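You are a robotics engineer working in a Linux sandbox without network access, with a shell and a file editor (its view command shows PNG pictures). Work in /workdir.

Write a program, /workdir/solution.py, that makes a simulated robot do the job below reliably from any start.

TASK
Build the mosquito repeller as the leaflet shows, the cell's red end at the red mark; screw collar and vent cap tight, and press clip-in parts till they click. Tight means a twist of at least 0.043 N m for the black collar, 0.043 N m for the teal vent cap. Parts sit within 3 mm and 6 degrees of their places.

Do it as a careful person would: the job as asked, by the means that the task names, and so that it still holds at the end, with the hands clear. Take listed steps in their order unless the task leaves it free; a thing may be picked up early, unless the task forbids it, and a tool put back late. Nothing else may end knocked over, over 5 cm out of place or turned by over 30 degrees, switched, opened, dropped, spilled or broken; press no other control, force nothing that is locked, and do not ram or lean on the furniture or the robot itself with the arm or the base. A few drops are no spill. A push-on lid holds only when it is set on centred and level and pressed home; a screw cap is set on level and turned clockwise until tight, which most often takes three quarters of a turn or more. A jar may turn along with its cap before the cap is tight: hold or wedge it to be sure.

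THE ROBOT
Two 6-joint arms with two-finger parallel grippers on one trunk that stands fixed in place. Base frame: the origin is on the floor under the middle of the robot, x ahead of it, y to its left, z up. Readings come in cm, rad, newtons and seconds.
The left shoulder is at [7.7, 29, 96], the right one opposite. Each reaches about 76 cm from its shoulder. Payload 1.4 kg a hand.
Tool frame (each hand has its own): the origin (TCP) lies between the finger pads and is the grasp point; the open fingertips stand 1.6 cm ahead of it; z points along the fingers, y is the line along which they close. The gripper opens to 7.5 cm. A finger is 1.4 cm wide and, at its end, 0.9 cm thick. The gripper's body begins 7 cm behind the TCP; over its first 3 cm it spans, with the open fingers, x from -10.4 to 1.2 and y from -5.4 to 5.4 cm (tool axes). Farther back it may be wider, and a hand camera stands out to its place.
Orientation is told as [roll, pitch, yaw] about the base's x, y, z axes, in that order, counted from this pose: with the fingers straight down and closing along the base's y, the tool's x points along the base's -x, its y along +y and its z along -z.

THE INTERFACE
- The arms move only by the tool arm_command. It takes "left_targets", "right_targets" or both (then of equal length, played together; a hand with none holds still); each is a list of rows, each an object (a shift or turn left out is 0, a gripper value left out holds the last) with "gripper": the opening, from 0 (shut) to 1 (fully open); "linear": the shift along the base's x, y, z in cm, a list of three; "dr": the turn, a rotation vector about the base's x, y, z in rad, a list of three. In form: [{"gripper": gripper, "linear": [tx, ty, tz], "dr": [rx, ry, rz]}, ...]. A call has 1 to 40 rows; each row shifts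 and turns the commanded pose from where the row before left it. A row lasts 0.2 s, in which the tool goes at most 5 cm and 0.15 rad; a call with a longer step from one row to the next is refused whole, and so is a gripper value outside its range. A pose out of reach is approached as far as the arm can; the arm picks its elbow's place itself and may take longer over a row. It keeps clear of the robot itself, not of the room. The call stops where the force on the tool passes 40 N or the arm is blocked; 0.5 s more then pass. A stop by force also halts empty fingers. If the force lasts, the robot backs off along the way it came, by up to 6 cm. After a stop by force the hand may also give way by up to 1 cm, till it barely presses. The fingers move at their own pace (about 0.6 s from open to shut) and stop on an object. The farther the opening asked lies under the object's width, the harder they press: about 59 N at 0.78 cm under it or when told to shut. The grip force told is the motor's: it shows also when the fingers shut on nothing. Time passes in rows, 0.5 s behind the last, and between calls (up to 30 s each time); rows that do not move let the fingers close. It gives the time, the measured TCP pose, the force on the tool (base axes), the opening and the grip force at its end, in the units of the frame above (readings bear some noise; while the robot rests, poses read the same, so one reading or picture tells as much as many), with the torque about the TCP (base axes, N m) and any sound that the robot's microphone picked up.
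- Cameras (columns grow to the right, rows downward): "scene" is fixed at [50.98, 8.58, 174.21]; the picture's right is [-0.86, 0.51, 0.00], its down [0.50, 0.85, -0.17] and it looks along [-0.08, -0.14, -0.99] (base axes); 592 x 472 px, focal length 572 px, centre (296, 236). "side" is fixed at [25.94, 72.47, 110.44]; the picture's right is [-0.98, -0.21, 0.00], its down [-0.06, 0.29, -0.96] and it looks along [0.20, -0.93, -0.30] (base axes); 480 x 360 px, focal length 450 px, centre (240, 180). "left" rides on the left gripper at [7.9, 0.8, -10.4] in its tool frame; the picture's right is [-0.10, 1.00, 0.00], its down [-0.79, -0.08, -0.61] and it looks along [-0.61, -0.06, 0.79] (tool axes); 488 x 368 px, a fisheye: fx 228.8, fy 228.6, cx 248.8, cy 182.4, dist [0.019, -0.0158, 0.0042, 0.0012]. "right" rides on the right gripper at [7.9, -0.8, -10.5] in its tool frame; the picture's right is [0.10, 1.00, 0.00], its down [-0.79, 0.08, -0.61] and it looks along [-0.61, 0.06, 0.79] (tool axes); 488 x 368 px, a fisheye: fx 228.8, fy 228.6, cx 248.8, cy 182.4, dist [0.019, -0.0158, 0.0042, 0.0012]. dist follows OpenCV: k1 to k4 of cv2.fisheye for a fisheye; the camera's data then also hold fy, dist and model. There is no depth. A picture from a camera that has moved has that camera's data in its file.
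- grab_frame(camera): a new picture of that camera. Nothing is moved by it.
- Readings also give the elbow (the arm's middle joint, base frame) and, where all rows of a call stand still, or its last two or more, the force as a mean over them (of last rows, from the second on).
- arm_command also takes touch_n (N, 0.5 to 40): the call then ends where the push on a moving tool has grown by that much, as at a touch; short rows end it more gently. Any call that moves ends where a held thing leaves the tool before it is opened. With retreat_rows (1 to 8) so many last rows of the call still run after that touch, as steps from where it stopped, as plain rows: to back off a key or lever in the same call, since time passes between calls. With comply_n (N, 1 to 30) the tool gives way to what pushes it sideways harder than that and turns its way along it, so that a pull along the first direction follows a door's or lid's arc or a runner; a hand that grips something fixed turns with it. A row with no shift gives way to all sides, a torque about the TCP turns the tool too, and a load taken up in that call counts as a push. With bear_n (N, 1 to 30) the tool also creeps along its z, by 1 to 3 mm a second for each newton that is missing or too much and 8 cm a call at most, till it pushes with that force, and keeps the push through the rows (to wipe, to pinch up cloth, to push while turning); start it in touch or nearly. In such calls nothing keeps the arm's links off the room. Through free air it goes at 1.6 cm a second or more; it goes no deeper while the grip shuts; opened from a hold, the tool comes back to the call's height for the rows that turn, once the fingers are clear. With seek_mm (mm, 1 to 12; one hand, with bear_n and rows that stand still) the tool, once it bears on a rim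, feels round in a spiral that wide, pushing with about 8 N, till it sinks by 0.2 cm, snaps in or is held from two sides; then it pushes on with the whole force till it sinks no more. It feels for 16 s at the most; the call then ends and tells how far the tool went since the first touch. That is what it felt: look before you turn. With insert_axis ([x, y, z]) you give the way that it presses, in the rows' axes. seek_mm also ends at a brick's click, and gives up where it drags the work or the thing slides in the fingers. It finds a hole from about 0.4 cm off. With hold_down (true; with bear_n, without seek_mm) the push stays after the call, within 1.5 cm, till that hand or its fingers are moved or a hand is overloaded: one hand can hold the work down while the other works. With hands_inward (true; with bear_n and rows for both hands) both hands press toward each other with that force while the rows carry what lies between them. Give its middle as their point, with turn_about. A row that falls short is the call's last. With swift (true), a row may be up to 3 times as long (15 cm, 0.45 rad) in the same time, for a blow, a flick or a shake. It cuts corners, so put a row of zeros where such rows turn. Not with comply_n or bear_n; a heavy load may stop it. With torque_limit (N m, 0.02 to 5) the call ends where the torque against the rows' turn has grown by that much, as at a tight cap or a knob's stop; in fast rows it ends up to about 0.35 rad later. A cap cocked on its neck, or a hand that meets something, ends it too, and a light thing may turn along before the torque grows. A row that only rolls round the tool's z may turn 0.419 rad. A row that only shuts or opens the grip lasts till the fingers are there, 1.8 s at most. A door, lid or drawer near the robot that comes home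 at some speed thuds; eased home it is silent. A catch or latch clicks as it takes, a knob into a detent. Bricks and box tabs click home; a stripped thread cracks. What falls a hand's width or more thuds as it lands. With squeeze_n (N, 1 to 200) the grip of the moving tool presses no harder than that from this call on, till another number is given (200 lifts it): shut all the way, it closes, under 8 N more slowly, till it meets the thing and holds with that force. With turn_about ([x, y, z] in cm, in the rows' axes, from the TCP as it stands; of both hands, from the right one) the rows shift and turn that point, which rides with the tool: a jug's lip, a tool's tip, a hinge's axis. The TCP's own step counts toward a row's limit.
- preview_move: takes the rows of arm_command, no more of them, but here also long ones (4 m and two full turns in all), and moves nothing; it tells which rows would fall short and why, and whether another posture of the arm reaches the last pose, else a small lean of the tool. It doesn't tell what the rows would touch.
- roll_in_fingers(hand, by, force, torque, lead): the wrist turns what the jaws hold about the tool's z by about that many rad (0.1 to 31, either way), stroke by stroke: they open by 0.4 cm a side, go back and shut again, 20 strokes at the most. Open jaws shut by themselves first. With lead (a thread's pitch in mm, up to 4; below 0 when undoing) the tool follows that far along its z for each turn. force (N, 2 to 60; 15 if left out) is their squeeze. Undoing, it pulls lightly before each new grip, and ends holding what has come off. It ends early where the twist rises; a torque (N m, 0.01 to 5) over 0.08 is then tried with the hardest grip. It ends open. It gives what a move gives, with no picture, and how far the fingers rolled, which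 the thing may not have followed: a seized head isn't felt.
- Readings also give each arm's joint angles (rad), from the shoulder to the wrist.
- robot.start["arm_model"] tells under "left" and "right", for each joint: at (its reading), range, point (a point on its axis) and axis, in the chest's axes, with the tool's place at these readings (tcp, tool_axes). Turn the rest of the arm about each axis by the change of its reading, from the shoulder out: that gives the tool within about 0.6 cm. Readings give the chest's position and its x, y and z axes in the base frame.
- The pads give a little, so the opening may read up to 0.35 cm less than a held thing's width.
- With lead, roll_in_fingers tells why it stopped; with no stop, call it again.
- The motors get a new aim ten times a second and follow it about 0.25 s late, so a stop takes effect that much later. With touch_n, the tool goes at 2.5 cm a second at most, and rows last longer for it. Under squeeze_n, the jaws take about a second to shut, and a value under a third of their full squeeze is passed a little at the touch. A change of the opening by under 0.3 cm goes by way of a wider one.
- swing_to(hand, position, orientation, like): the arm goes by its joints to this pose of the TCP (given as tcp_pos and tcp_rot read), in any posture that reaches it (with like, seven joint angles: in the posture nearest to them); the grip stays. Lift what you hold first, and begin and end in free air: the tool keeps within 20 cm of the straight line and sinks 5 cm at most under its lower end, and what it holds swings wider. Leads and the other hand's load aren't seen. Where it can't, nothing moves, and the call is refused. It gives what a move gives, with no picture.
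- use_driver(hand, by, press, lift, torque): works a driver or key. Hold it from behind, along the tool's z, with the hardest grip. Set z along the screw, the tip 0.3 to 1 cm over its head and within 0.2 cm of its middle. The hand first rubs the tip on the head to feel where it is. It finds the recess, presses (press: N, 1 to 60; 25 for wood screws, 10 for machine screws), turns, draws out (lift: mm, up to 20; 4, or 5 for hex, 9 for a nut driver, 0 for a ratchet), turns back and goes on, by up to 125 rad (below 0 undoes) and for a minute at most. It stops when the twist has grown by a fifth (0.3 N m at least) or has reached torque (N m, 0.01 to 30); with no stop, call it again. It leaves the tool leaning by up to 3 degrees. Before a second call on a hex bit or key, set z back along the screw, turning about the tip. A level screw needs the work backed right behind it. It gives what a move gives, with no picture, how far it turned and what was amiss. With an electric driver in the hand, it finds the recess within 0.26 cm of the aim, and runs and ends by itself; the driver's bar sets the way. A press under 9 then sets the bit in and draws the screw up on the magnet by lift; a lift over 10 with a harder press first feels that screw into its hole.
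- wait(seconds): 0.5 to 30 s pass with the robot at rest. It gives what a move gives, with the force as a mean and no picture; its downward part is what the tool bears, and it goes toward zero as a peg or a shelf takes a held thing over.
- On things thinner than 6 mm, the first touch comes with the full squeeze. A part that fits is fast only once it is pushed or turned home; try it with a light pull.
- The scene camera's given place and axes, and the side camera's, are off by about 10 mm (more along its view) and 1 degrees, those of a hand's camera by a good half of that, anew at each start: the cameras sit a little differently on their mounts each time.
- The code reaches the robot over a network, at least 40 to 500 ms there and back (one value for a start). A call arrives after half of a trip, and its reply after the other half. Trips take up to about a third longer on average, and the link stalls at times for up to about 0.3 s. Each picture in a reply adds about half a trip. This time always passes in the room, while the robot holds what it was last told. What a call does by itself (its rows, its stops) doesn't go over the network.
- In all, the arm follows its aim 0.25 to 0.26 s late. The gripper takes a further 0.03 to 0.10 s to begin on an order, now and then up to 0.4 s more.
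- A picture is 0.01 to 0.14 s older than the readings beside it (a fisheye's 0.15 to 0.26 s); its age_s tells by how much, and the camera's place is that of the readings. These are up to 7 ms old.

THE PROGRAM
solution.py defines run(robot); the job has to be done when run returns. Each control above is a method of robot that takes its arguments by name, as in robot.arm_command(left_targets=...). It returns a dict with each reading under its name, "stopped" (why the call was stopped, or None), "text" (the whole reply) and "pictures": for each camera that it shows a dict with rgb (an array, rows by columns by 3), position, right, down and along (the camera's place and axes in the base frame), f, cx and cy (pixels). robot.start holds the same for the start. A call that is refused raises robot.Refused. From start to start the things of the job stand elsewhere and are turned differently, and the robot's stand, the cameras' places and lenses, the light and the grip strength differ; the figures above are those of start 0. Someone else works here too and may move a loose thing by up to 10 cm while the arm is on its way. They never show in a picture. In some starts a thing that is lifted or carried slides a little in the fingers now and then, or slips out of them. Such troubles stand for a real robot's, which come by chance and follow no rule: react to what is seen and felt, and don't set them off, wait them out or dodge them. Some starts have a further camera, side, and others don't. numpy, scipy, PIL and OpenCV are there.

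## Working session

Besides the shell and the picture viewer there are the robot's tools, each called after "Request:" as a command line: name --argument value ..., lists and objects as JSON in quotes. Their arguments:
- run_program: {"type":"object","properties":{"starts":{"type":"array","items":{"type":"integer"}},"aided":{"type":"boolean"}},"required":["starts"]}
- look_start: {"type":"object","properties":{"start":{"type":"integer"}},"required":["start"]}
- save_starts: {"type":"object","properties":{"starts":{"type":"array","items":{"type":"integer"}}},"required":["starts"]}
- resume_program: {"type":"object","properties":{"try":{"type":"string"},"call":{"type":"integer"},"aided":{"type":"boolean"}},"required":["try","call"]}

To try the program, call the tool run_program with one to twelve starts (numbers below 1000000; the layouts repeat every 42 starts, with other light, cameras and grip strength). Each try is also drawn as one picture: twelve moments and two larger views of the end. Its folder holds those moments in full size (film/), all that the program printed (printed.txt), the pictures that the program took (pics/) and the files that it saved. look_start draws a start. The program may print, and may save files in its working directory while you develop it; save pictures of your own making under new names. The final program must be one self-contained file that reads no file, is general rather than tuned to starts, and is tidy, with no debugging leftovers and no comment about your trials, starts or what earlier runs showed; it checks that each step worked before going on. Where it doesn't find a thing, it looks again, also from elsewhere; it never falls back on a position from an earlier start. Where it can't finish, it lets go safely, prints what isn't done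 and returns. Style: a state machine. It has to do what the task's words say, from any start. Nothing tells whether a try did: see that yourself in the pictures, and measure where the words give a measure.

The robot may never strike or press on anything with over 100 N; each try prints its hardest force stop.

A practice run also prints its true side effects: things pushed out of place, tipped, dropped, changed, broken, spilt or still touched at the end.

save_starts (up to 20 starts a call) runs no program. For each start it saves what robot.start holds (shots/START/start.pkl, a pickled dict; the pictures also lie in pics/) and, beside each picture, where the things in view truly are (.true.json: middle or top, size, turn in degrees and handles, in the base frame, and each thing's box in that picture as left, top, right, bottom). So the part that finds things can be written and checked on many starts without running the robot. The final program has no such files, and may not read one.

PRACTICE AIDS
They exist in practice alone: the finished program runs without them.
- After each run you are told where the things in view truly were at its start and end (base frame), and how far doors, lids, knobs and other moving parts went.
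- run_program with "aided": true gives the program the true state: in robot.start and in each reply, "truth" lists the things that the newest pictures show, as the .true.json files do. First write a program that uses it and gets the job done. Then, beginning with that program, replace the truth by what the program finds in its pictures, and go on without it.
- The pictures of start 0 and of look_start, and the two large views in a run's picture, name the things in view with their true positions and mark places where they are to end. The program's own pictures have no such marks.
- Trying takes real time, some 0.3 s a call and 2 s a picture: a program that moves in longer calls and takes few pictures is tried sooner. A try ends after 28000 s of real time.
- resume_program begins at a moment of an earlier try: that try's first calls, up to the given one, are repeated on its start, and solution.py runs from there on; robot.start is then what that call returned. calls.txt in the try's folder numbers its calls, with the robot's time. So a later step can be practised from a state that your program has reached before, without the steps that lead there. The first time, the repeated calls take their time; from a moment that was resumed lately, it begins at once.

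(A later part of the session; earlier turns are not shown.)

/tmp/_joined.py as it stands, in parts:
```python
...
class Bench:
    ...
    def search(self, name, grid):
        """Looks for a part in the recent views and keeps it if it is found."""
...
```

```bash
cd /workdir; cut -c1-150 runs/023_start1/log.txt; echo; cut -c1-150 runs/023_start36/log.txt
```

```text
SURVEY #0
PICK #33 cell right stop tilt=1 5.34 t=82
PICK #59 cell left final tilt=0 1.81 t=136
INSERT #90 [0.8 -0.4 10.3] r1.2/0.7 2.08 -0.16 z2.4-4.5 t90 y0
CHECK #99 2.19 0.12 z1.3-3.5 t90 y0
  seen cell 1.01 err 0.38 [-0.5 -0.0 -1.6 -2.0 4.2 -0.1]
the heater cell is not home yet
PICK #101 cell left free tilt=nan 0.29 t=217
PUT_ASIDE #116
PICK #132 cell left stop tilt=50 9.62 t=277
PICK #161 cell left final tilt=0 1.85 t=342
INSERT #195 [1.1 -0.4 10.8] r1.2/0.8 2.15 0.03 z2.5-4.7 t91 y0
INSERT #225 [3.9 -1.0 11.5] r1.1/0.6 2.00 -0.66 z2.2-4.9 t85 y-1
  routine 20s the left tool went since the first touch: [-0.09, 0.01, -0.22]
INSERT #250 [1.0 -0.6 11.0] r1.3/1.1 2.12 -0.06 z2.5-4.7 t90 y1
INSERT #269 [0.8 -0.1 10.1] r1.3/1.0 2.21 -0.10 z2.4-4.6 t90 y0
  routine 20s the left tool went since the first touch: [0.01, 0.03, 0.0]
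INSERT #297 [0.4 -0.2 10.1] r1.3/1.1 2.15 0.03 z2.3-4.5 t90 y0
INSERT #321 [1.2 -0.3 10.2] r1.3/1.0 2.08 -0.16 z2.1-4.5 t92 y1
  routine 20s the left tool went since the first touch: [0.02, 0.04, 0.01]
the heater cell does not find its way in
RECOVER #328
PUT_ASIDE #330
PICK #347 cell left final tilt=0 2.13 t=741
INSERT #384 [1.4 -0.3 10.8] r1.2/0.8 2.15 0.03 z2.6-4.8 t90 y0
INSERT #397 [1.1 -0.5 10.7] r1.2/0.6 2.05 -0.25 z2.2-4.4 t90 y0
  routine 20s the left tool went since the first touch: [-0.09, 0.02, -0.32]
CHECK #408 2.08 -0.16 z1.3-4.4 t98 y1
  seen cell 0.59 err 0.32 [-0.7 0.1 0.7 -0.8 2.0 0.2]
the heater cell is not home yet
PICK #410 cell left free tilt=nan 0.18 t=872
PUT_ASIDE #425
PICK #443 cell left free tilt=0 0.07 t=939
PUT_ASIDE #457
PICK #475 cell right free tilt=nan 0.07 t=1006
PUT_ASIDE #486
PICK #502 cell left free tilt=nan 0.07 t=1063
PUT_ASIDE #513
PICK #529 cell left final tilt=0 1.64 t=1127
INSERT #556 [1.0 -0.3 10.5] r1.2/0.8 2.12 -0.06 z2.4-4.7 t91 y0
CHECK #565 2.19 0.12 z1.5-3.3 t90 y0
  seen cell 1.05 err 0.36 [-0.4 -0.0 -1.6 -1.9 4.1 -0.1]
the heater cell is not home yet
PICK #567 cell left free tilt=nan 0.29 t=1201
PUT_ASIDE #581
PICK #598 cell left stop tilt=25 8.15 t=1264
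   !! stopped in row 1 (left hand): the held thing left the tool
the left arm did not get through: stopped in row 1 (left hand): the held thing left the tool; the commanded pose is now the measured one
RECOVER #612
FINISH #615
Not done: heater cell, cell cover, lamp lens, button cap, refill, wick holder, collar, wick, heater shell, heating ring, vent cap

SURVEY #0
PICK #33 cell right stop tilt=0 5.02 t=78
PICK #57 cell left final tilt=0 1.56 t=122
INSERT #93 [0.9 -0.5 10.5] r1.2/0.9 2.21 -0.01 z2.4-4.7 t91 y0
INSERT #108 [0.9 -0.1 10.2] r1.2/0.8 2.03 -0.22 z2.3-4.6 t91 y1
CHECK #117 2.21 -0.01 z1.3-3.5 t90 y0
  seen cell 0.81 err 0.22 [-1.1 0.2 0.4 0.0 1.2 -0.0]
PICK #126 cover right stop tilt=0 5.21 t=252
PICK #155 cover left final tilt=0 1.62 t=312
INSERT #179 [1.6 -0.6 7.6] r1.2/1.1 2.12 -0.12 z2.8-4.8 t1 y-179
INSERT #194 [0.6 -0.2 6.4] r1.2/1.1 2.11 -0.02 z2.7-4.7 t1 y-180
   !! stopped in row 2 (left hand): it sank and bears again, or is held from two sides heard: snap
  routine 4s the left tool went since the first touch: [-0.02, 0.03, -0.08]
   !!  heard: pop
CHECK #204 2.20 0.09 z1.9-3.8 t0 y-180
  seen cover 1.23 err 0.30 [0.9 0.4 -2.0 2.0 -0.6 0.2]
the cell cover is not home yet
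PICK #206 cover left final tilt=2 2.33 t=394
   !!  heard: snap
   !!  heard: pop
INSERT #231 [0.9 -0.1 6.4] r1.2/1.2 2.20 0.09 z2.8-4.7 t0 y-179
INSERT #243 [0.5 0.2 6.4] r1.2/1.2 2.20 0.09 z2.7-4.7 t0 y-179
   !! stopped in row 2 (left hand): it sank and bears again, or is held from two sides heard: snap
  routine 12s the left tool went since the first touch: [0.18, -0.07, -0.53]
CHECK #253 2.10 0.08 z1.9-3.8 t0 y-179
  seen cover 1.24 err 0.23 [0.6 0.6 -1.5 2.1 -0.5 0.1]
PICK #262 lens right stop tilt=0 4.65 t=490
PICK #293 lens left final tilt=0 1.14 t=554
INSERT #326 [0.9 -0.2 7.7] r1.1/0.6 5.68 1.60 z2.3-4.1 t8 y168
INSERT #340 [0.8 0.2 7.1] r1.0/0.8 5.75 2.01 z2.4-4.2 t8 y169
PRESS #346 [0.6 1.0 -0.3] r1.0/0.9 5.75 2.01 z1.7-3.5 t8 y169
   !!  heard: snap
CHECK #352 5.74 2.11 z1.8-3.4 t0 y169
  seen lens 1.13 err 0.15 [0.2 0.4 1.1 2.2 -2.4 -0.0]
PICK #360 button left final tilt=0 1.14 t=681
INSERT #379 [1.0 -0.4 7.7] r1.3/0.8 5.70 -2.01 z2.7-4.4 t1 y153
INSERT #392 [0.7 -0.4 7.3] r1.3/0.7 5.70 -2.01 z2.5-4.2 t0 y152
PRESS #398 [-1.4 0.1 0.3] r1.3/0.7 5.79 -1.90 z1.9-3.5 t0 y152
   !!  heard: snap
CHECK #402 5.79 -1.90 z1.8-3.4 t0 y152
  seen button 1.15 err 0.14 [0.6 0.4 -0.9 1.7 -2.2 0.0]
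PICK #411 refill right stop tilt=0 3.66 t=761
PICK #438 refill left final tilt=0 0.31 t=816
INSERT #472 [1.1 -0.6 13.5] r1.1/0.7 -3.71 -0.02 z3.3-8.7 t0 y1
CHECK #481 -3.62 0.08 z2.0-7.4 t0 y0
  seen refill 0.59 err 0.22 [-1.2 0.2 -1.2 0.3 2.2 -0.1]
PICK #489 holder left final tilt=0 1.39 t=915
INSERT #510 [1.1 -0.4 7.9] r0.6/1.1 -3.72 0.08 z7.6-9.1 t1 y-139
   !!  heard: snap
CHECK #516 -3.62 0.08 z6.8-8.2 t0 y-139
  seen holder 1.13 err 0.07 [-0.4 -0.1 0.4 -1.3 1.2 -0.0]
PICK #525 collar left final tilt=0 0.99 t=977
INSERT #556 [0.5 -0.3 20.9] r0.7/0.8 -3.63 0.18 z8.4-10.7 t1 y-95
INSERT #573 [0.3 -0.3 20.9] r0.7/0.9 -3.72 0.08 z8.4-10.7 t1 y-94
INSERT #584 [0.6 0.0 12.4] r0.5/0.8 -3.62 0.08 z7.5-9.8 t1 y-94
SCREW #589 [-0.1 0.6 11.0] r0.4/0.8 -3.62 0.08 z7.4-9.7 t1 y-94
  twists 0.07 0.08 0.06 0.07 0.08 0.06 0.06 0.05 0.07 0.06 0.08 0.07 0.05 0.12 0.27 0.15 0.22 0.23
CHECK #635 -3.51 -0.07 z6.3-8.5 t0 y145
  seen collar 1.05 err 0.06 [0.3 0.1 0.1 -0.9 -0.2 0.1]
PICK #644 wick right final tilt=20 4.53 t=1231
INSERT #676 [-0.8 -0.5 58.9] r1.2/0.8 -3.71 -0.09 z8.2-16.7 t0 y-98
INSERT #706 [-0.7 -0.6 58.2] r1.1/0.9 -3.62 0.02 z8.1-16.6 t0 y-98
CHECK #716 -3.62 0.02 z2.4-10.9 t0 y-98
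  seen wick 1.21 err 0.08 [0.0 -0.3 -0.7 -0.4 -0.0 -0.0]
PICK #724 shell left final tilt=0 1.29 t=1383
INSERT #758 [0.7 -0.0 22.3] r1.3/1.1 -3.61 -0.08 z4.6-12.2 t1 y0
INSERT #773 [0.9 -0.6 9.1] r1.3/1.0 -3.61 -0.08 z3.3-10.9 t1 y0
   !!  heard: snap
CHECK #779 -3.62 0.02 z2.4-9.8 t0 y0
  seen shell 1.10 err 0.11 [-0.1 -0.8 0.3 -0.5 0.1 -0.3]
PICK #788 ring left final tilt=0 0.67 t=1510
INSERT #820 [0.4 0.2 17.4] r1.0/0.8 -3.51 -0.07 z10.5-12.7 t0 y-180
INSERT #841 [0.6 -0.6 6.1] r0.9/0.8 -3.61 -0.08 z9.3-11.6 t0 y-180
   !!  heard: snap, pop
PRESS #847 [-0.0 0.5 -0.4] r0.9/0.8 -3.61 -0.08 z8.8-11.0 t0 y-180
CHECK #854 -3.61 -0.08 z8.8-11.0 t0 y177
  seen ring 0.90 err 0.18 [-0.6 0.4 1.2 2.0 0.0 -0.1]
the heating ring is not home yet
PICK #856 ring left final tilt=2 0.68 t=1636
INSERT #892 [0.6 -0.6 18.5] r0.4/0.7 -3.91 -0.11 z10.3-12.6 t1 y-179
INSERT #913 [-0.0 1.1 10.1] r0.5/0.7 -3.74 0.21 z9.6-11.8 t1 y-180
INSERT #935 [0.3 -0.8 4.6] r0.7/0.7 -3.52 0.03 z9.5-11.7 t0 y-180
PRESS #941 [-0.3 -1.4 -3.2] r0.9/0.6 -3.62 0.02 z8.8-11.0 t0 y-180
CHECK #948 -3.62 0.02 z8.8-11.0 t0 y-180
  seen ring 0.82 err 0.17 [0.2 0.0 1.1 -1.7 0.2 0.1]
the heating ring is not home yet
PICK #950 ring left final tilt=1 0.68 t=1804
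INSERT #976 [1.1 -0.8 17.7] r0.4/0.7 -3.91 -0.11 z10.3-12.6 t1 y-180
INSERT #997 [0.9 1.6 5.5] r0.9/0.7 -3.72 0.01 z9.1-11.3 t0 y-179
INSERT #1027 [1.1 2.8 5.7] r0.8/0.7 -3.71 -0.09 z9.0-11.3 t0 y-179
  routine 20s the left tool went since the first touch: [0.04, 0.16, -0.02]
INSERT #1051 [1.2 2.1 6.5] r0.8/0.7 -3.71 -0.09 z9.2-11.5 t0 y-179
INSERT #1073 [1.2 2.4 6.8] r0.8/0.7 -3.61 -0.08 z9.2-11.4 t0 y-179
  routine 20s the left tool went since the first touch: [-0.15, 0.22, 0.01]
   !!  heard: pop
   !!  heard: snap
INSERT #1097 [0.4 -0.5 6.9] r0.9/0.7 -3.71 -0.09 z9.2-11.5 t2 y-179
INSERT #1116 [0.5 -0.2 6.6] r1.0/0.7 -3.71 -0.09 z9.2-11.5 t2 y-179
INSERT #1127 [0.8 -0.2 6.4] r0.9/0.7 -3.71 -0.09 z9.2-11.5 t2 y-179
INSERT #1138 [1.2 0.1 6.6] r0.9/0.7 -3.71 -0.09 z9.2-11.5 t2 y-179
INSERT #1149 [0.9 0.7 6.6] r0.9/0.7 -3.61 -0.08 z9.2-11.5 t2 y-179
   !!  heard: snap, pop
INSERT #1171 [0.7 3.1 5.6] r0.8/0.6 -3.52 0.03 z9.0-11.3 t1 y-179
  routine 20s the left tool went since the first touch: [0.06, 0.36, 0.05]
the heating ring does not find its way in
RECOVER #1178
PUT_ASIDE #1180
   !!  heard: pop
   !! stopped in row 6 (left hand): the arm was blocked
the left arm did not get through: stopped in row 6 (left hand): the arm was blocked; the commanded pose is now the measured one
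RECOVER #1186
PUT_ASIDE #1188
   !!  heard: pop
  #1204 look r NOLOC [0.1 0.1 -0.0 0.0 -0.0 -0.0]
PICK #1207 ring left final tilt=17 1.59 t=2324
  #1226 look l NOLOC [0.0 0.0 0.0 0.0 0.0 0.0] shell 0.08 [14.8 0.4 0.0 -0.0 0.0 3.4] held 0.89 [0.5 -0.1 0.3 -0.0 0.1 0.0]
no longer in its place: heater foot
RECOVER #1226
  #1232 look r NOLOC [0.1 0.2 0.1 0.0 -0.0 0.0]
  #1235 look r NOLOC [-0.0 -0.0 -0.1 -0.0 0.0 -0.0]
  search foot None 
  #1260 look l NOLOC [-0.2 0.2 0.0 0.0 0.0 0.0] held 0.74 [-0.1 0.2 0.2 0.0 -0.1 -0.0]
INSERT #1280 [-0.4 -1.5 18.0] r0.0/0.8 -3.79 0.03 z10.6-12.8 t1 y2
INSERT #1309 [-0.6 -2.0 6.0] r-0.2/0.9 -3.92 0.09 z9.4-11.6 t1 y2
PRESS #1315 [-9.0 3.1 -20.1] r-0.3/0.8 -3.66 0.91 z6.7-9.2 t4 y2
   !! stopped in row 6 (left hand): the force on the tool passed its limit at 40 N (the readings are from after the stop)
the left arm did not get through: stopped in row 6 (left hand): the force on the tool passed its limit at 40 N (the readings are from after the stop);
RECOVER #1320
CHECK #1323 -9.23 4.47 z0.0-2.8 t90 y117
  seen ring -0.54 err 0.06 [0.1 0.2 -0.3 0.3 -0.9 -0.0]
the heating ring is not home yet
  #1331 look l NOLOC [0.0 0.0 0.0 0.0 0.0 0.0]
PICK #1337 ring left stop tilt=20 13.95 t=2594
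PICK #1366 ring left stop tilt=30 6.99 t=2651
PICK #1392 ring left final tilt=17 1.42 t=2706
INSERT #1422 [0.1 0.1 18.5] r-0.2/0.9 -3.64 0.19 z10.4-12.7 t1 y-2
INSERT #1441 [0.6 -0.5 5.7] r-0.3/0.9 -3.60 0.09 z9.2-11.5 t2 y-2
INSERT #1452 [0.7 -0.2 5.6] r-0.3/0.9 -3.51 0.12 z9.1-11.5 t2 y-3
  routine 20s the left tool went since the first touch: [-0.08, 0.07, -0.43] stops so far: 2, the hardest at 40 N
PRESS #1460 [0.2 2.7 -2.0] r-0.2/0.9 -3.32 0.18 z8.2-11.3 t15 y-5
CHECK #1467 -3.01 3.75 z2.4-4.6 t180 y68
  seen ring -0.54 err 0.06 [0.2 -0.0 0.3 -0.6 -0.7 0.1]
the heating ring is not home yet
FINISH #1469
Not done: heating ring, vent cap
```

```bash
cd /workdir; cut -c1-150 runs/023_start3/log.txt; echo; cut -c1-150 runs/023_start19/log.txt
```

```text
SURVEY #0
SLIDE_FOOT #26
there is no free way for the right hand
RECOVER #51
there is no free way for the right hand
RECOVER #53
there is no free way for the right hand
RECOVER #55
there is no free way for the right hand
RECOVER #57
there is no free way for the right hand
RECOVER #59
there is no free way for the right hand
RECOVER #61
PICK #70 cell right stop tilt=20 5.94 t=157
  search cell None 
the heater cell is not where it was
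RECOVER #99
PICK #114 cell right stop tilt=10 5.42 t=246
PICK #137 cell left final tilt=0 1.85 t=288
INSERT #159 [1.0 -0.5 10.9] r1.1/0.8 2.12 0.05 z2.3-4.9 t90 y0
CHECK #168 2.28 -0.11 z1.3-3.5 t90 y0
  seen cell 1.04 err 0.23 [-0.2 0.6 2.0 2.9 1.3 -0.2]
PICK #177 cover right stop tilt=10 4.36 t=373
PICK #203 cover left final tilt=0 0.87 t=426
INSERT #229 [1.1 -0.1 7.5] r1.1/1.1 2.15 -0.17 z2.8-4.8 t1 y-180
INSERT #246 [0.4 -0.3 6.6] r1.1/1.1 2.15 -0.17 z2.7-4.7 t0 y-180
  routine 20s the left tool went since the first touch: [0.14, 0.08, 0.0]
INSERT #272 [0.6 -0.5 7.3] r1.1/1.1 2.21 0.02 z2.7-4.8 t1 y179
INSERT #288 [0.9 0.4 7.1] r1.1/1.0 2.15 -0.17 z2.7-4.8 t1 y-180
  routine 20s the left tool went since the first touch: [-0.09, 0.0, -0.04]
INSERT #311 [0.2 -0.5 7.1] r1.1/1.1 2.15 -0.17 z2.7-4.8 t1 y-180
INSERT #324 [1.4 -0.8 7.4] r1.1/1.0 2.09 -0.05 z2.7-4.8 t1 y-180
   !!  heard: snap
CHECK #330 2.21 0.02 z1.9-3.8 t0 y-180
  seen cover 1.12 err 0.24 [0.4 -0.6 -1.4 1.0 -0.6 0.0]
PICK #339 lens right stop tilt=26 6.37 t=715
PICK #370 lens left final tilt=0 1.13 t=786
INSERT #389 [0.5 -0.2 7.6] r1.3/0.6 5.83 2.10 z2.5-4.4 t10 y-37
INSERT #401 [1.3 -0.3 8.4] r1.3/0.5 5.61 2.07 z2.4-4.2 t10 y-37
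  routine 21s the left tool went since the first touch: [-0.03, -0.02, -0.11]
INSERT #417 [1.1 -0.5 8.1] r1.3/0.5 5.61 2.07 z2.3-4.2 t10 y-37
INSERT #431 [0.6 0.4 7.2] r1.3/0.8 5.61 2.07 z2.2-4.1 t10 y-37
  routine 21s the left tool went since the first touch: [0.01, -0.03, -0.02]
INSERT #442 [0.6 -0.5 8.1] r1.3/0.6 5.64 2.16 z2.3-4.2 t10 y-37
INSERT #452 [1.4 -0.4 7.8] r1.3/0.6 5.52 2.10 z2.3-4.2 t9 y-37
  routine 21s the left tool went since the first touch: [0.01, -0.02, -0.01]
the lamp lens does not find its way in
RECOVER #459
PUT_ASIDE #461
PICK #478 lens left final tilt=0 1.13 t=1031
INSERT #507 [0.8 0.0 8.3] r1.2/0.8 5.80 2.00 z2.8-4.6 t9 y-6
PRESS #513 [-2.3 0.8 1.7] r1.3/0.9 6.09 1.91 z2.2-4.1 t10 y-6
CHECK #520 5.49 2.00 z1.8-4.0 t41 y6
  seen lens 0.27 err 0.06 [0.0 0.5 0.3 -0.1 -0.1 0.0]
the lamp lens is not home yet
  search lens 0.39 [-0.0 1.4 -3.3] tilt 8/41 yaw 104/-156.0
  search lens 0.46 [0.0 0.9 1.6] tilt 36/41 yaw 142/-156.0
  search lens 0.42 [0.3 0.5 -2.4] tilt 9/41 yaw -39/-156.0
PICK #560 lens left final tilt=4 1.98 t=1193
INSERT #584 [0.7 -0.3 7.3] r1.0/0.2 5.42 2.13 z2.4-4.5 t35 y-33
PRESS #590 [1.9 -0.8 1.5] r1.0/0.7 5.52 2.10 z1.7-3.9 t35 y-33
CHECK #597 5.61 2.07 z1.8-3.8 t20 y-33
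  seen lens 0.70 err 0.36 [0.2 0.0 3.5 1.0 -0.7 -0.0]
the lamp lens is not home yet
PICK #599 lens left final tilt=1 1.14 t=1261
INSERT #634 [4.2 -0.0 10.4] r1.1/0.2 4.79 2.12 z2.3-4.0 t7 y-56
INSERT #653 [0.4 -0.1 7.1] r1.1/0.3 5.83 2.10 z2.4-4.2 t5 y-56
PRESS #659 [-0.1 0.3 -0.8] r1.1/0.0 5.83 2.10 z1.7-3.5 t5 y-56
   !!  heard: snap
CHECK #663 5.80 2.00 z1.8-3.4 t0 y-59
  seen lens 0.48 err 0.09 [-0.1 -0.1 -0.2 -1.5 2.5 -0.0]
PICK #672 button right stop tilt=0 5.40 t=1399
PICK #702 button left final tilt=0 1.31 t=1457
INSERT #739 [1.0 -0.2 7.9] r1.1/1.0 5.77 -1.98 z2.6-4.4 t6 y-82
INSERT #757 [0.3 -0.2 7.2] r1.0/0.8 5.71 -1.85 z2.4-4.2 t6 y-82
PRESS #763 [-0.2 0.9 1.1] r1.0/0.8 5.77 -1.98 z1.9-3.7 t6 y-82
CHECK #770 5.77 -1.98 z1.9-3.5 t0 y-81
  seen button 1.12 err 0.16 [1.1 0.4 0.5 1.1 -5.8 0.0]
the button cap is not home yet
PICK #772 button left final tilt=6 1.15 t=1602
INSERT #793 [0.9 0.1 8.0] r0.9/1.1 6.06 -2.07 z2.9-4.7 t6 y-81
PRESS #799 [-3.8 0.7 0.6] r1.1/1.0 6.25 -2.13 z2.2-4.1 t7 y-81
CHECK #806 5.64 -2.04 z1.7-4.1 t26 y-78
  seen button 0.82 err 0.53 [1.0 0.6 4.6 0.5 -4.2 -0.0]
the button cap is not home yet
PICK #808 button left final tilt=4 1.14 t=1663
INSERT #842 [0.6 -0.0 7.6] r1.0/0.8 5.68 -1.95 z2.1-4.8 t34 y-77
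INSERT #865 [0.7 -0.4 7.3] r1.1/0.7 5.39 -1.86 z1.8-4.5 t34 y-77
  routine 21s the left tool went since the first touch: [0.04, 0.11, -0.02]
INSERT #896 [1.4 -0.3 8.2] r1.0/0.7 5.49 -1.89 z1.9-4.5 t32 y-77
INSERT #908 [0.7 0.2 7.3] r1.1/0.7 5.49 -1.89 z1.8-4.4 t31 y-76
  routine 20s the left tool went since the first touch: [-0.01, 0.1, -0.05]
INSERT #928 [-0.1 -0.1 7.6] r1.1/0.7 5.49 -1.89 z1.9-4.4 t26 y-74
INSERT #942 [0.8 -0.4 8.4] r1.1/0.7 5.49 -1.89 z1.9-4.4 t27 y-74
  routine 21s the left tool went since the first touch: [-0.06, 0.09, -0.08]
the button cap does not find its way in
RECOVER #949
PUT_ASIDE #951
   !! stopped in row 5 (left hand): the force on the tool passed its limit at 44 N (the readings are from after the stop)
the left arm did not get through: stopped in row 5 (left hand): the force on the tool passed its limit at 44 N (the readings are from after the stop);
RECOVER #958
PUT_ASIDE #960
  search button 0.55 [3.3 1.4 0.5] tilt 66/63 yaw 180/-32.0
PICK #978 button left final tilt=56 4.16 t=2037
INSERT #1003 [0.8 -0.2 7.1] r1.2/0.6 5.80 -1.89 z2.4-5.1 t67 y149
INSERT #1014 [0.8 -0.2 7.5] r1.1/0.5 5.80 -1.89 z2.3-4.9 t67 y149
  routine 21s the left tool went since the first touch: [0.0, -0.02, -0.06] stops so far: 1, the hardest at 44 N
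INSERT #1031 [0.8 -0.4 7.7] r1.1/0.6 5.74 -1.76 z2.3-5.0 t67 y150
INSERT #1041 [0.9 0.3 7.1] r1.1/0.6 5.71 -1.85 z2.3-4.9 t67 y151
  routine 21s the left tool went since the first touch: [0.0, -0.04, -0.05] stops so far: 1, the hardest at 44 N
INSERT #1059 [0.1 -0.2 7.8] r1.1/0.5 5.83 -1.79 z2.3-4.9 t67 y151
INSERT #1068 [1.1 -0.7 7.3] r1.1/0.5 5.74 -1.76 z2.3-4.9 t67 y151
  routine 21s the left tool went since the first touch: [0.01, -0.03, -0.05] stops so far: 1, the hardest at 44 N
the button cap does not find its way in
RECOVER #1075
PUT_ASIDE #1077
PICK #1091 button left stop tilt=26 6.46 t=2300
  search button 0.55 [-0.9 1.1 -1.1] tilt 0/90 yaw -66/58.0
PICK #1119 button left final tilt=0 1.37 t=2366
INSERT #1152 [0.5 -0.1 7.2] r1.0/0.6 5.61 -1.82 z2.2-4.3 t88 y-178
INSERT #1166 [1.6 0.0 8.4] r1.0/0.2 5.39 -1.54 z2.4-4.5 t89 y-178
  routine 20s the left tool went since the first touch: [0.18, 0.06, -0.02] stops so far: 1, the hardest at 44 N
INSERT #1185 [0.7 -0.6 8.1] r1.0/0.5 5.58 -1.60 z2.3-4.9 t88 y-177
INSERT #1197 [1.1 0.3 7.8] r1.0/0.7 5.55 -1.70 z2.4-5.0 t88 y-177
  routine 21s the left tool went since the first touch: [-0.01, -0.07, -0.09] stops so far: 1, the hardest at 44 N
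INSERT #1212 [0.3 -0.5 7.6] r1.0/0.5 5.77 -1.66 z2.3-4.9 t87 y-176
INSERT #1227 [1.1 -0.4 8.0] r0.9/0.6 5.51 -1.48 z2.4-5.0 t88 y-176
  routine 21s the left tool went since the first touch: [0.0, -0.03, -0.04] stops so far: 1, the hardest at 44 N
the button cap does not find its way in
RECOVER #1234
PUT_ASIDE #1236
PICK #1251 button left stop tilt=40 8.19 t=2664
   !!  heard: thud
  search button None 
the button cap is not where it was
RECOVER #1280
  search button -0.03 [249.4 83.1 750.0] tilt 0/180 yaw -139/87.0
  search button 0.34 [478.0 -107.9 764.0] tilt 0/180 yaw -71/87.0
the button cap is nowhere to be seen
RECOVER #1313
FINISH #1315
Not done: button cap, refill, wick holder, collar, wick, heater shell, heating ring, vent cap

SURVEY #0
  search refill 0.77 [0.1 0.0 0.3] tilt 0/0 yaw -47/135.0
  search ring 0.53 [-3.9 0.1 -0.0] tilt 90/90 yaw -11/-93.0
PICK #33 cell right final tilt=0 1.92 t=90
INSERT #61 [0.5 0.7 10.7] r1.1/0.9 2.12 0.07 z2.5-4.4 t90 y-1
CHECK #70 2.20 0.14 z1.3-3.5 t90 y0
  seen cell 0.91 err 0.33 [-0.5 0.4 3.1 1.5 1.8 -0.1]
the heater cell is not home yet
PICK #72 cell left free tilt=nan 0.17 t=165
PUT_ASIDE #88
PICK #107 cell right final tilt=0 2.54 t=255
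INSERT #142 [-0.0 -0.0 9.7] r1.1/1.0 2.26 -0.08 z2.3-4.8 t90 y0
CHECK #151 2.12 -0.07 z1.1-3.7 t90 y0
  seen cell 0.73 err 0.14 [-0.6 0.5 0.9 0.9 1.3 -0.3]
PICK #159 cover right final tilt=0 1.95 t=362
INSERT #197 [0.1 0.1 7.2] r1.0/1.1 2.19 -0.15 z2.8-4.8 t1 y0
INSERT #218 [0.6 0.8 7.4] r1.0/1.1 2.05 -0.14 z2.8-4.8 t1 y0
  routine 21s the right tool went since the first touch: [0.06, 0.2, -0.03]
INSERT #238 [0.3 0.3 7.6] r1.0/1.0 2.19 -0.01 z2.7-4.7 t1 y0
   !!  heard: snap
CHECK #244 2.19 -0.01 z1.9-3.8 t0 y0
  seen cover 1.22 err 0.23 [-0.0 -0.7 -1.3 -0.6 1.5 0.1]
PICK #252 lens right final tilt=10 1.85 t=568
INSERT #280 [0.4 0.6 8.1] r1.1/0.6 5.66 2.00 z2.7-4.3 t0 y74
   !!  heard: snap
CHECK #286 5.80 1.99 z1.8-3.4 t0 y74
  seen lens 1.00 err 0.11 [0.3 0.6 -0.5 3.6 -2.1 -0.0]
PICK #294 button left final tilt=0 1.14 t=654
INSERT #318 [0.7 -1.0 7.7] r0.9/0.7 5.81 -1.83 z2.7-4.3 t0 y-84
PRESS #324 [-1.2 -0.3 -0.3] r0.8/0.6 5.80 -1.97 z1.9-3.5 t1 y-84
   !!  heard: snap
CHECK #328 5.80 -1.97 z1.8-3.4 t0 y-84
  seen button 0.87 err 0.08 [-0.1 0.1 -0.6 1.2 -0.3 -0.0]
  search refill 0.81 [0.5 0.0 0.3] tilt 0/0 yaw -45/135.0
PICK #337 refill right stop tilt=10 3.75 t=752
PICK #361 refill left final tilt=0 0.45 t=808
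INSERT #391 [0.5 -0.3 13.5] r1.0/0.8 -3.61 0.06 z3.4-8.9 t1 y0
CHECK #400 -3.54 -0.02 z2.0-7.4 t0 y0
  seen refill 0.88 err 0.22 [-0.1 0.6 -1.5 1.4 0.3 0.5]
PICK #409 holder left final tilt=0 1.39 t=920
INSERT #437 [1.0 -0.2 7.9] r0.7/0.9 -3.67 0.13 z7.5-9.0 t1 y115
   !!  heard: snap
CHECK #443 -3.54 -0.02 z6.8-8.2 t0 y114
  seen holder 0.97 err 0.13 [-0.2 0.0 0.9 -1.3 -1.4 -0.0]
PICK #452 collar right stop tilt=0 3.63 t=1016
PICK #478 collar left final tilt=0 0.31 t=1071
INSERT #504 [0.5 -0.4 20.5] r0.7/0.7 -3.61 0.06 z8.3-10.6 t1 y-91
INSERT #525 [0.3 -0.2 12.7] r0.7/0.8 -3.54 -0.02 z7.6-9.8 t0 y-91
SCREW #530 [-0.4 -0.1 5.8] r0.6/0.8 -3.54 -0.02 z6.9-9.1 t0 y-91
  twists 0.09 0.06 0.05 0.09 0.09 0.04 0.07 0.14 0.09 0.08 0.07 0.13 0.11 0.20 0.12 0.15 0.14 0.20
CHECK #574 -2.61 0.30 z6.3-9.1 t12 y-90
  seen collar -0.06 err 0.11 [0.2 0.0 0.8 0.7 0.4 -0.0]
the collar is not home yet
GRIP_AGAIN #576
SCREW #578 [-3.0 -0.1 16.5] r0.6/0.0 -2.61 0.30 z6.2-9.1 t13 y-90
the collar is not between the fingers
RECOVER #579
   !! stopped in row 2 (left hand): the held thing left the tool
   !! stopped (left hand): the held thing left the tool
the left arm did not get through: stopped in row 2 (left hand): the held thing left the tool; the commanded pose is now the measured one
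RECOVER #581
CHECK #584 -2.75 0.31 z6.3-9.0 t10 y-89
  seen collar 0.01 err 0.12 [-0.3 0.8 -0.3 1.8 1.8 0.0]
the collar is not home yet
GRIP_AGAIN #586
SCREW #588 [-3.6 1.8 2.1] r0.6/0.0 -2.75 0.31 z6.3-9.0 t10 y-89
   !! stopped in row 10 (left hand): the held thing left the tool
the left arm did not get through: stopped in row 10 (left hand): the held thing left the tool; the commanded pose is now the measured one
RECOVER #591
CHECK #594 -3.61 0.06 z6.3-8.5 t0 y-87
  seen collar 0.92 err 0.07 [-0.3 0.2 0.4 -0.3 0.3 -0.0]
PICK #603 wick left final tilt=30 7.44 t=1376
INSERT #627 [0.6 -0.4 62.6] r0.9/0.9 -3.54 -0.16 z8.7-17.2 t0 y74
INSERT #642 [0.7 0.0 62.1] r1.0/0.9 -3.61 -0.09 z8.7-17.2 t0 y74
   !! stopped in row 2 (left hand): it sank and bears again, or is held from two sides
  routine 9s the left tool went since the first touch: [0.06, -0.02, -5.85]
CHECK #653 -3.60 0.20 z2.4-10.9 t1 y73
  seen wick 0.85 err 0.07 [0.2 -0.2 -0.5 -0.2 -0.4 0.0]
  search shell None 
the heater shell is not where it was
RECOVER #662
  search shell 0.60 [-0.1 -6.0 2.5] tilt 78/103 yaw -4/175.0
PICK #677 shell left stop tilt=59 10.18 t=1550
  search shell 1.08 [-0.2 0.2 0.3] tilt 0/0 yaw -67/113.0
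PICK #708 shell left final tilt=0 0.31 t=1632
INSERT #742 [0.8 -0.6 22.5] r0.8/0.9 -3.67 0.27 z4.6-12.0 t0 y-180
INSERT #755 [0.9 -0.5 9.0] r1.0/0.9 -3.60 0.20 z3.2-10.7 t0 y-180
   !!  heard: snap
CHECK #761 -3.61 0.06 z2.4-9.8 t0 y-180
  seen shell 1.11 err 0.09 [0.6 0.4 -0.1 0.4 -0.5 0.3]
PICK #770 ring right stop tilt=10 18.68 t=1770
no longer in its place: heating ring, vent cap
RECOVER #773
  search ring 0.73 [-4.5 0.4 0.0] tilt 90/90 yaw 87/-93.0
PICK #793 ring right final tilt=18 49.04 t=1829
no longer in its place: vent cap
RECOVER #796
PICK #810 ring right stop tilt=10 18.70 t=1878
no longer in its place: heating ring
RECOVER #813
  search ring 0.41 [-0.1 0.3 -0.1] tilt 90/90 yaw 141/-93.0
  search ring 0.66 [-4.3 0.4 -0.0] tilt 90/90 yaw -6/-93.0
PICK #827 ring right stop tilt=0 18.72 t=1920
no longer in its place: heating ring
RECOVER #830
PICK #844 ring right stop tilt=10 18.72 t=1955
no longer in its place: heating ring, vent cap
RECOVER #847
  search ring 0.64 [-4.1 0.3 -0.1] tilt 90/90 yaw -8/-93.0
PICK #867 ring right stop tilt=10 11.83 t=2003
no longer in its place: heating ring
RECOVER #870
  search ring 0.56 [-3.7 1.3 -0.1] tilt 90/90 yaw 143/-93.0
  search ring 0.71 [-4.3 0.9 0.1] tilt 90/90 yaw 87/-93.0
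PICK #884 ring left final tilt=29 52.95 t=2045
no longer in its place: heating ring
RECOVER #888
  search ring 0.59 [-4.2 0.8 0.1] tilt 90/90 yaw 86/-93.0
  search ring 0.60 [-4.5 0.7 0.0] tilt 90/90 yaw 88/-93.0
PICK #903 ring right final tilt=17 42.86 t=2114
no longer in its place: vent cap
RECOVER #906
FINISH #908
Not done: heating ring, vent cap
```

```bash
cd /workdir; cut -c1-150 runs/023_start25/log.txt
```

```text
SURVEY #0
  search shell 0.46 [12.6 -1.4 -12.0] tilt 93/90 yaw 180/180.0
  search lens 0.71 [62.4 -140.7 -9.0] tilt 90/7 yaw -113/-134.0
SLIDE_FOOT #26
the fingers missed the heater foot
RECOVER #39
SLIDE_FOOT #42
the fingers missed the heater foot
RECOVER #55
SLIDE_FOOT #58
the fingers missed the heater foot
RECOVER #72
PICK #82 cell right stop tilt=21 5.79 t=204
PICK #115 cell left final tilt=0 1.76 t=279
no longer in its place: heating ring
RECOVER #118
  search ring 0.43 [2.4 1.7 0.0] tilt 0/17 yaw -62/-62.0
PICK #132 cell left final tilt=0 1.75 t=321
INSERT #167 [0.6 0.1 10.5] r1.1/0.8 2.22 0.01 z2.5-4.8 t89 y-1
INSERT #197 [0.8 -0.3 10.1] r1.1/0.9 2.21 0.11 z2.3-4.6 t90 y-1
CHECK #206 2.23 -0.09 z1.3-3.5 t90 y-1
  seen cell 0.99 err 0.20 [-1.0 0.3 1.4 0.2 2.0 -0.3]
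PICK #215 cover right stop tilt=0 5.79 t=495
PICK #241 cover left final tilt=0 1.85 t=550
INSERT #284 [0.5 -0.2 6.8] r1.1/1.1 2.23 -0.09 z2.7-4.7 t1 y179
INSERT #300 [0.3 -0.1 6.9] r1.1/1.1 2.23 -0.09 z2.7-4.7 t1 y179
   !! stopped in row 2 (left hand): it sank and bears again, or is held from two sides heard: snap
  routine 7s the left tool went since the first touch: [0.02, -0.01, -0.07]
CHECK #310 2.22 0.01 z1.9-3.8 t0 y179
  seen cover 1.22 err 0.27 [0.6 0.0 -1.4 0.7 -1.4 -0.1]
  search lens None 
the lamp lens is not where it was
RECOVER #319
  search lens 0.00 [214.6 -81.9 0.0] tilt 0/180 yaw 0/-47.0
  search lens 0.73 [-1.1 -2.7 -1.7] tilt 66/180 yaw 73/-47.0
PICK #359 lens right stop tilt=40 17.60 t=812
PICK #390 lens right stop tilt=26 6.35 t=889
PICK #417 lens left final tilt=0 1.14 t=948
INSERT #460 [-0.1 0.1 7.8] r1.1/0.8 5.76 2.12 z2.8-4.6 t9 y-61
INSERT #490 [-0.6 -0.0 4.3] r1.1/0.7 5.90 1.84 z2.2-4.0 t9 y-61
PRESS #496 [-0.2 -0.9 -2.5] r1.1/0.9 5.89 1.94 z1.7-3.5 t9 y-61
   !!  heard: snap
CHECK #501 5.79 1.92 z1.8-3.4 t0 y-62
  seen lens 0.97 err 0.06 [0.0 -0.4 0.1 -2.9 -0.1 -0.0]
PICK #509 button left final tilt=0 1.14 t=1151
INSERT #529 [1.0 -0.4 8.3] r1.1/0.8 5.74 -2.02 z2.9-4.5 t2 y-107
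PRESS #535 [-2.1 0.2 0.9] r1.1/0.8 5.67 -2.23 z2.3-4.0 t2 y-107
CHECK #542 5.82 -1.91 z1.7-4.2 t31 y-108
  seen button 0.45 err 0.20 [-0.4 0.1 -0.9 0.8 5.2 0.0]
the button cap is not home yet
PICK #544 button left final tilt=5 1.87 t=1217
the fingers missed the button cap
RECOVER #559
PICK #568 button left final tilt=5 1.49 t=1266
the fingers missed the button cap
RECOVER #581
PICK #590 button left final tilt=5 1.39 t=1318
INSERT #626 [0.6 -0.1 8.2] r1.1/0.9 5.77 -1.92 z2.6-4.4 t6 y121
PRESS #632 [-0.4 -0.6 -1.4] r1.1/0.6 5.79 -2.02 z1.8-3.6 t6 y121
   !!  heard: snap
CHECK #637 5.79 -2.02 z1.8-3.4 t0 y122
  seen button 1.04 err 0.15 [-0.1 -0.6 -1.1 -2.1 0.0 0.0]
PICK #646 refill left final tilt=0 0.31 t=1443
INSERT #681 [1.2 -0.4 13.5] r1.0/0.9 -3.63 -0.07 z3.4-8.8 t1 y0
CHECK #690 -3.62 -0.17 z2.0-7.4 t0 y0
  seen refill 0.85 err 0.19 [-0.6 0.6 -1.1 1.0 1.1 -0.0]
PICK #698 holder left final tilt=0 1.39 t=1559
INSERT #723 [0.2 -0.2 6.9] r0.7/0.7 -3.63 -0.07 z7.4-8.9 t1 y140
   !!  heard: snap
CHECK #728 -3.62 -0.17 z6.8-8.2 t0 y140
  seen holder 0.90 err 0.10 [-0.2 0.4 0.8 0.8 -0.4 -0.0]
PICK #737 collar right stop tilt=0 3.78 t=1640
PICK #762 collar left final tilt=0 0.49 t=1691
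INSERT #794 [0.4 -0.3 21.0] r0.8/0.8 -3.63 -0.07 z8.4-10.7 t1 y164
INSERT #809 [0.5 0.1 13.2] r0.8/0.8 -3.62 -0.17 z7.6-9.9 t1 y165
SCREW #814 [0.8 0.0 11.6] r0.8/0.8 -3.63 -0.07 z7.5-9.8 t1 y165
  twists 0.11 -0.01 0.07 0.04 0.08 0.06 0.06 0.05 0.04 0.06 0.08 0.06 0.03 0.10 0.19 0.20 0.21 0.18
CHECK #859 -3.63 -0.07 z6.3-8.5 t0 y85
  seen collar 0.94 err 0.15 [0.4 0.6 1.1 0.2 0.6 -0.0]
PICK #869 wick left final tilt=40 13.78 t=1955
the fingers missed the wick
RECOVER #883
there is no free way for the left hand
RECOVER #886
there is no free way for the left hand
RECOVER #888
  #894 look r NOLOC [0.0 0.0 0.1 0.0 -0.0 0.0]
  search wick 0.75 [0.3 -3.4 1.7] tilt 172/7 yaw 98/-75.0
PICK #897 wick right free tilt=20 0.40 t=2022
PUT_ASIDE #910
  search wick 0.72 [5.4 0.5 -0.6] tilt 90/90 yaw -127/-35.0
PICK #926 wick right stop tilt=0 25.77 t=2087
  #943 look r NOLOC [0.0 0.0 0.0 0.0 0.0 0.0] held 0.75 [0.1 -0.1 0.3 0.0 0.0 0.1]
  search wick 0.86 [7.6 5.0 0.4] tilt 90/90 yaw -159/-67.0
PICK #957 wick left stop tilt=0 26.26 t=2154
  #975 look l NOLOC [-0.0 0.1 -0.1 0.0 0.0 0.0] held 1.22 [2.2 0.1 -1.1 -0.0 0.3 0.0]
  #984 look r NOLOC [0.0 -0.0 0.1 0.0 -0.0 -0.0]
  search wick 1.11 [2.7 3.0 -0.6] tilt 90/90 yaw -159/-67.0
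PICK #987 wick left final tilt=40 20.65 t=2235
  #991 look l NOLOC [0.0 0.0 0.1 -0.0 -0.0 0.0] wick 1.01 [3.3 6.3 -0.0 0.0 -0.0 2.3]
no longer in its place: heating ring, vent cap
RECOVER #991
  search ring 0.37 [11.0 5.4 -0.1] tilt 0/17 yaw 116/-62.0
  search cap 1.09 [6.4 -1.8 -0.1] tilt 0/0 yaw -99/164.0
  search wick 0.86 [3.7 3.3 -0.3] tilt 90/90 yaw 20/-67.0
PICK #1012 wick left final tilt=40 20.52 t=2306
  #1016 look l NOLOC [-0.0 -0.1 0.1 -0.0 -0.0 0.0] wick 0.99 [2.2 6.2 0.0 0.0 -0.0 2.6]
no longer in its place: vent cap
RECOVER #1016
  search cap 1.12 [5.9 -2.5 0.2] tilt 0/0 yaw -87/164.0
  #1029 look r NOLOC [-0.1 0.0 0.0 -0.0 0.0 0.0]
  search wick 0.96 [6.4 5.2 -0.6] tilt 90/90 yaw 20/-67.0
PICK #1032 wick left final tilt=40 20.65 t=2364
  #1036 look l NOLOC [0.1 -0.0 0.1 -0.0 -0.0 -0.0] wick 1.02 [-0.4 4.6 -0.0 0.0 -0.0 2.7]
no longer in its place: vent cap
RECOVER #1036
  #1042 look r NOLOC [0.1 0.1 0.2 0.0 -0.0 0.0]
  search cap 1.19 [5.8 -1.6 -0.0] tilt 0/0 yaw -35/164.0
  #1048 look r NOLOC [-0.1 -0.0 -0.1 -0.0 0.0 0.0]
  search wick 1.09 [1.5 3.7 -0.6] tilt 90/90 yaw 19/-67.0
PICK #1051 wick right stop tilt=0 26.43 t=2420
  #1054 look r NOLOC [0.1 -0.1 0.0 -0.0 -0.0 -0.0] wick 1.11 [4.8 1.6 -0.0 -0.0 0.1 2.4]
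no longer in its place: vent cap
RECOVER #1054
  search cap 1.04 [6.3 -2.8 0.2] tilt 0/0 yaw -108/164.0
  #1065 look r NOLOC [-0.1 0.0 0.0 -0.0 0.0 0.0]
  search wick 1.06 [3.2 4.0 -0.6] tilt 90/90 yaw 19/-67.0
PICK #1068 wick left final tilt=40 20.65 t=2456
  #1072 look l NOLOC [-0.0 0.1 0.1 -0.0 -0.0 -0.0] wick 1.01 [2.5 5.7 -0.0 0.0 -0.0 3.1]
no longer in its place: vent cap
RECOVER #1072
FINISH #1074
Not done: wick, heater shell, heating ring, vent cap
```

```bash
cd /workdir; cat > dev/t23.py <<'EOF'
import sys,glob,os,re
run=sys.argv[1]
t00=min(os.path.getmtime(f) for f in glob.glob(f'/workdir/runs/{run}*/ck*.pkl'))
for d in sorted(glob.glob(f'/workdir/runs/{run}*')):
    clock={}
    for l in open(d+'/replies.txt'):
        m=re.search(r'clock: ([\d.]+)',l)
        if m: clock[int(l.split(' |')[0])]=float(m.group(1))
    ks=sorted((int(f[-8:-4]),os.path.getmtime(f)-t00) for f in glob.glob(d+'/ck*.pkl'))
    o=[];nxt=0
    for n,t in ks:
        if t>=nxt or n==ks[-1][0]: o.append(f'{t:.0f}s:#{n}/{clock.get(n,clock.get(n-1,0)):.0f}');nxt+=600
    print(d[-12:],*o, 'pics',len(glob.glob(d+'/K*.pkl')))
EOF
python3 dev/t23.py 023; du -sh runs; df -h /workdir | tail -1; head -c 1500 runs/023_start9/calls.txt; ls runs/023_start9 | sed 's/[0-9]\+/N/g' | sort | uniq -c
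```

```text
s/023_start1 0s:#0/0 632s:#225/472 1207s:#425/906 1710s:#615/1300 pics 107
/023_start19 31s:#0/0 612s:#203/457 1219s:#424/961 1803s:#623/1426 2411s:#827/1920 2630s:#908/2136 pics 180
/023_start25 0s:#0/0 604s:#202/469 1210s:#411/933 1806s:#626/1402 2457s:#856/1926 3025s:#1051/2420 3076s:#1074/2478 pics 195
s/023_start3 0s:#0/0 607s:#217/463 1201s:#423/900 1824s:#653/1364 2441s:#896/1848 3035s:#1075/2269 3649s:#1313/2802 3653s:#1315/2809 pics 251
/023_start36 0s:#0/0 619s:#231/435 1224s:#472/888 1806s:#682/1302 2460s:#913/1744 3011s:#1057/2012 3664s:#1260/2445 4203s:#1452/2825 4294s:#1469/2865 pics 254
s/023_start9 33s:#0/0 603s:#224/431 1217s:#469/934 1837s:#721/1395 2402s:#936/1845 3035s:#1184/2336 3610s:#1384/2718 3868s:#1491/2922 pics 261
1.9G	runs
/dev/vda        252G  3.5G   78G   5% /
1 6.5 s arm_command
2 9.3 s arm_command
3 10.4 s wait
4 10.4 s grab_frame
5 14.4 s arm_command
6 15.4 s wait
7 15.5 s grab_frame
8 20.2 s arm_command
9 21.2 s wait
10 21.3 s grab_frame
11 24.0 s arm_command
12 25.0 s wait
13 25.1 s grab_frame
14 29.4 s arm_command
15 34.3 s arm_command
16 35.4 s wait
17 35.4 s grab_frame
18 39.1 s arm_command
19 40.2 s wait
20 40.2 s grab_frame
21 44.5 s arm_command
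22 45.6 s wait
23 45.6 s grab_frame
24 48.8 s arm_command
25 49.8 s wait
26 49.9 s grab_frame
27 68.7 s arm_command
28 69.8 s wait
29 69.8 s grab_frame
30 74.5 s arm_command
31 75.5 s wait
32 75.6 s grab_frame
33 84.5 s arm_command
34 88.8 s arm_command
35 89.9 s wait
36 89.9 s grab_frame
37 94.6 s arm_command
38 95.7 s wait
39 95.8 s grab_frame
40 98.6 s arm_command
41 100.1 s arm_command
42 103.3 s arm_command
43 104.3 s wait
44 104.4 s grab_frame
45 106.4 s arm_command
46 109.5 s arm_command
47 110.5 s wait
48 110.5 s grab_frame
49 116.7 s arm_command
50 117.8 s wait
51 117.8 s grab_frame
52 120.1 s arm_command
53 121.2 s wait
54 121.2 s grab_frame
55 124.1 s arm_command
56 126.2 s arm_command
57 128.4 s arm_command
58 130.6 s arm_command
59 132.2 s arm_command
60 134.1 s arm_command
61 135.8 s arm_command
62 138.5 s arm_command
63 139.6 s wait
64 139.6 s grab_frame
65 141.7 s arm_command
66 143.8 s arm_command
67 145.4 s arm_command
68 146.5 s arm_command
69 147.4 s arm_command
70 149.3 s arm_command
71 151.7 s arm_command
72 152.8 s wait
73 152.8 s grab_frame
74 157.3 s arm_c    261 KN.pkl
     15 LN_button.png
      6 LN_cap.png
      5 LN_cell.png
      5 LN_collar.png
      5 LN_cover.png
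     37 LN_foot.png
      8 LN_held.png
      3 LN_holder.png
      5 LN_lens.png
     36 LN_refill.png
      6 LN_ring.png
     32 LN_shell.png
     12 LN_wick.png
      1 calls.txt
    191 ckN.pkl
      1 film
      1 film.png
      1 log.txt
      1 pics
      1 printed.txt
      1 replies.txt
      1 solution.py
```

```bash
cd /workdir; cat dev/sheet.py dev/rp.py dev/t21.py; ls runs/023_start3/L0{3[3-9],4[0-9],5[0-2]}*.png | xargs -n1 basename | tr '\n' ' '
```

```text
"""sheet.py 018_start36:12,14h 018_start1:5 -> v/a.png"""
import sys,glob,cv2,numpy as np
ims=[]
for arg in sys.argv[1:]:
  r,ns=arg.split(':');run=glob.glob('/workdir/runs/'+r+'*' if '_' not in r else '/workdir/runs/'+r)[0];fs=sorted(glob.glob(f'{run}/L*_*.png'))
  for n in ns.split(','):
    half=n.endswith('h');n=int(n.rstrip('h'));f=min(fs,key=lambda f:abs(int(f.split('/L')[-1][:4])-n));im=cv2.imread(f);cv2.putText(im,f.split('/L')[-1][:-4],(3,14),0,.5,(0,255,255),1);ims+=[im[:,:240]]+([] if half else [im[:,240:]])
c=min(len(ims),4);ims+=[ims[0]*0]*(-len(ims)%c)
cv2.imwrite('/workdir/v/a.png',cv2.vconcat([cv2.hconcat(ims[k:k+c]) for k in range(0,len(ims),c)]))
"""rp.py RUN hand a-b c-d : compact replies"""
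import re,sys
run,h=sys.argv[1:3];rs=[range(int(a),int(b)+1) for a,b in (x.split('-') for x in sys.argv[3:])]
for l in open(f'/workdir/runs/{run}/replies.txt'):
    p=l.strip().split(' | ');n=int(p[0])
    if any(n in r for r in rs):
        print(n,p[1][:5],p[2][:70] if p[1] not in('swing_to','wait','grab_frame') and p[2]!='{}' else '',*[x.replace(h+'_','').strip()[:130] for x in p[3:] if x.startswith(h+'_') and not re.search('rot|grasp',x) or not re.match('left|right|clock|stopped: None',x)])
import sys;sys.path.insert(0,'/workdir/dev')
from devrun import *
import devrun as D
for f in sys.argv[2:]:
    b,h,name,tr=replay(f'/workdir/runs/{sys.argv[1]}/K{int(f):04d}.pkl')
    print(f,*[f"{k}:{np.round(t['centre'][:2],1)}z{t['foot_top_z'][0]-75:.1f}-{t['foot_top_z'][1]-75:.1f}t{t['tilt']}" for k,t in tr.items() if k in('foot','refill','shell','cap','ring','collar','wick','holder')])
L0332_cover.png L0342_lens.png L0345_lens.png L0357_held.png L0373_lens.png L0376_lens.png L0382_foot.png L0385_foot.png L0389_foot.png L0394_foot.png L0397_foot.png L0400_foot.png L0406_foot.png L0411_foot.png L0416_foot.png L0422_foot.png L0425_foot.png L0436_foot.png L0441_foot.png L0447_foot.png L0450_foot.png L0457_foot.png L0464_held.png L0481_lens.png L0484_lens.png L0491_foot.png L0494_foot.png L0499_foot.png L0506_foot.png L0512_foot.png L0522_lens.png 
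```

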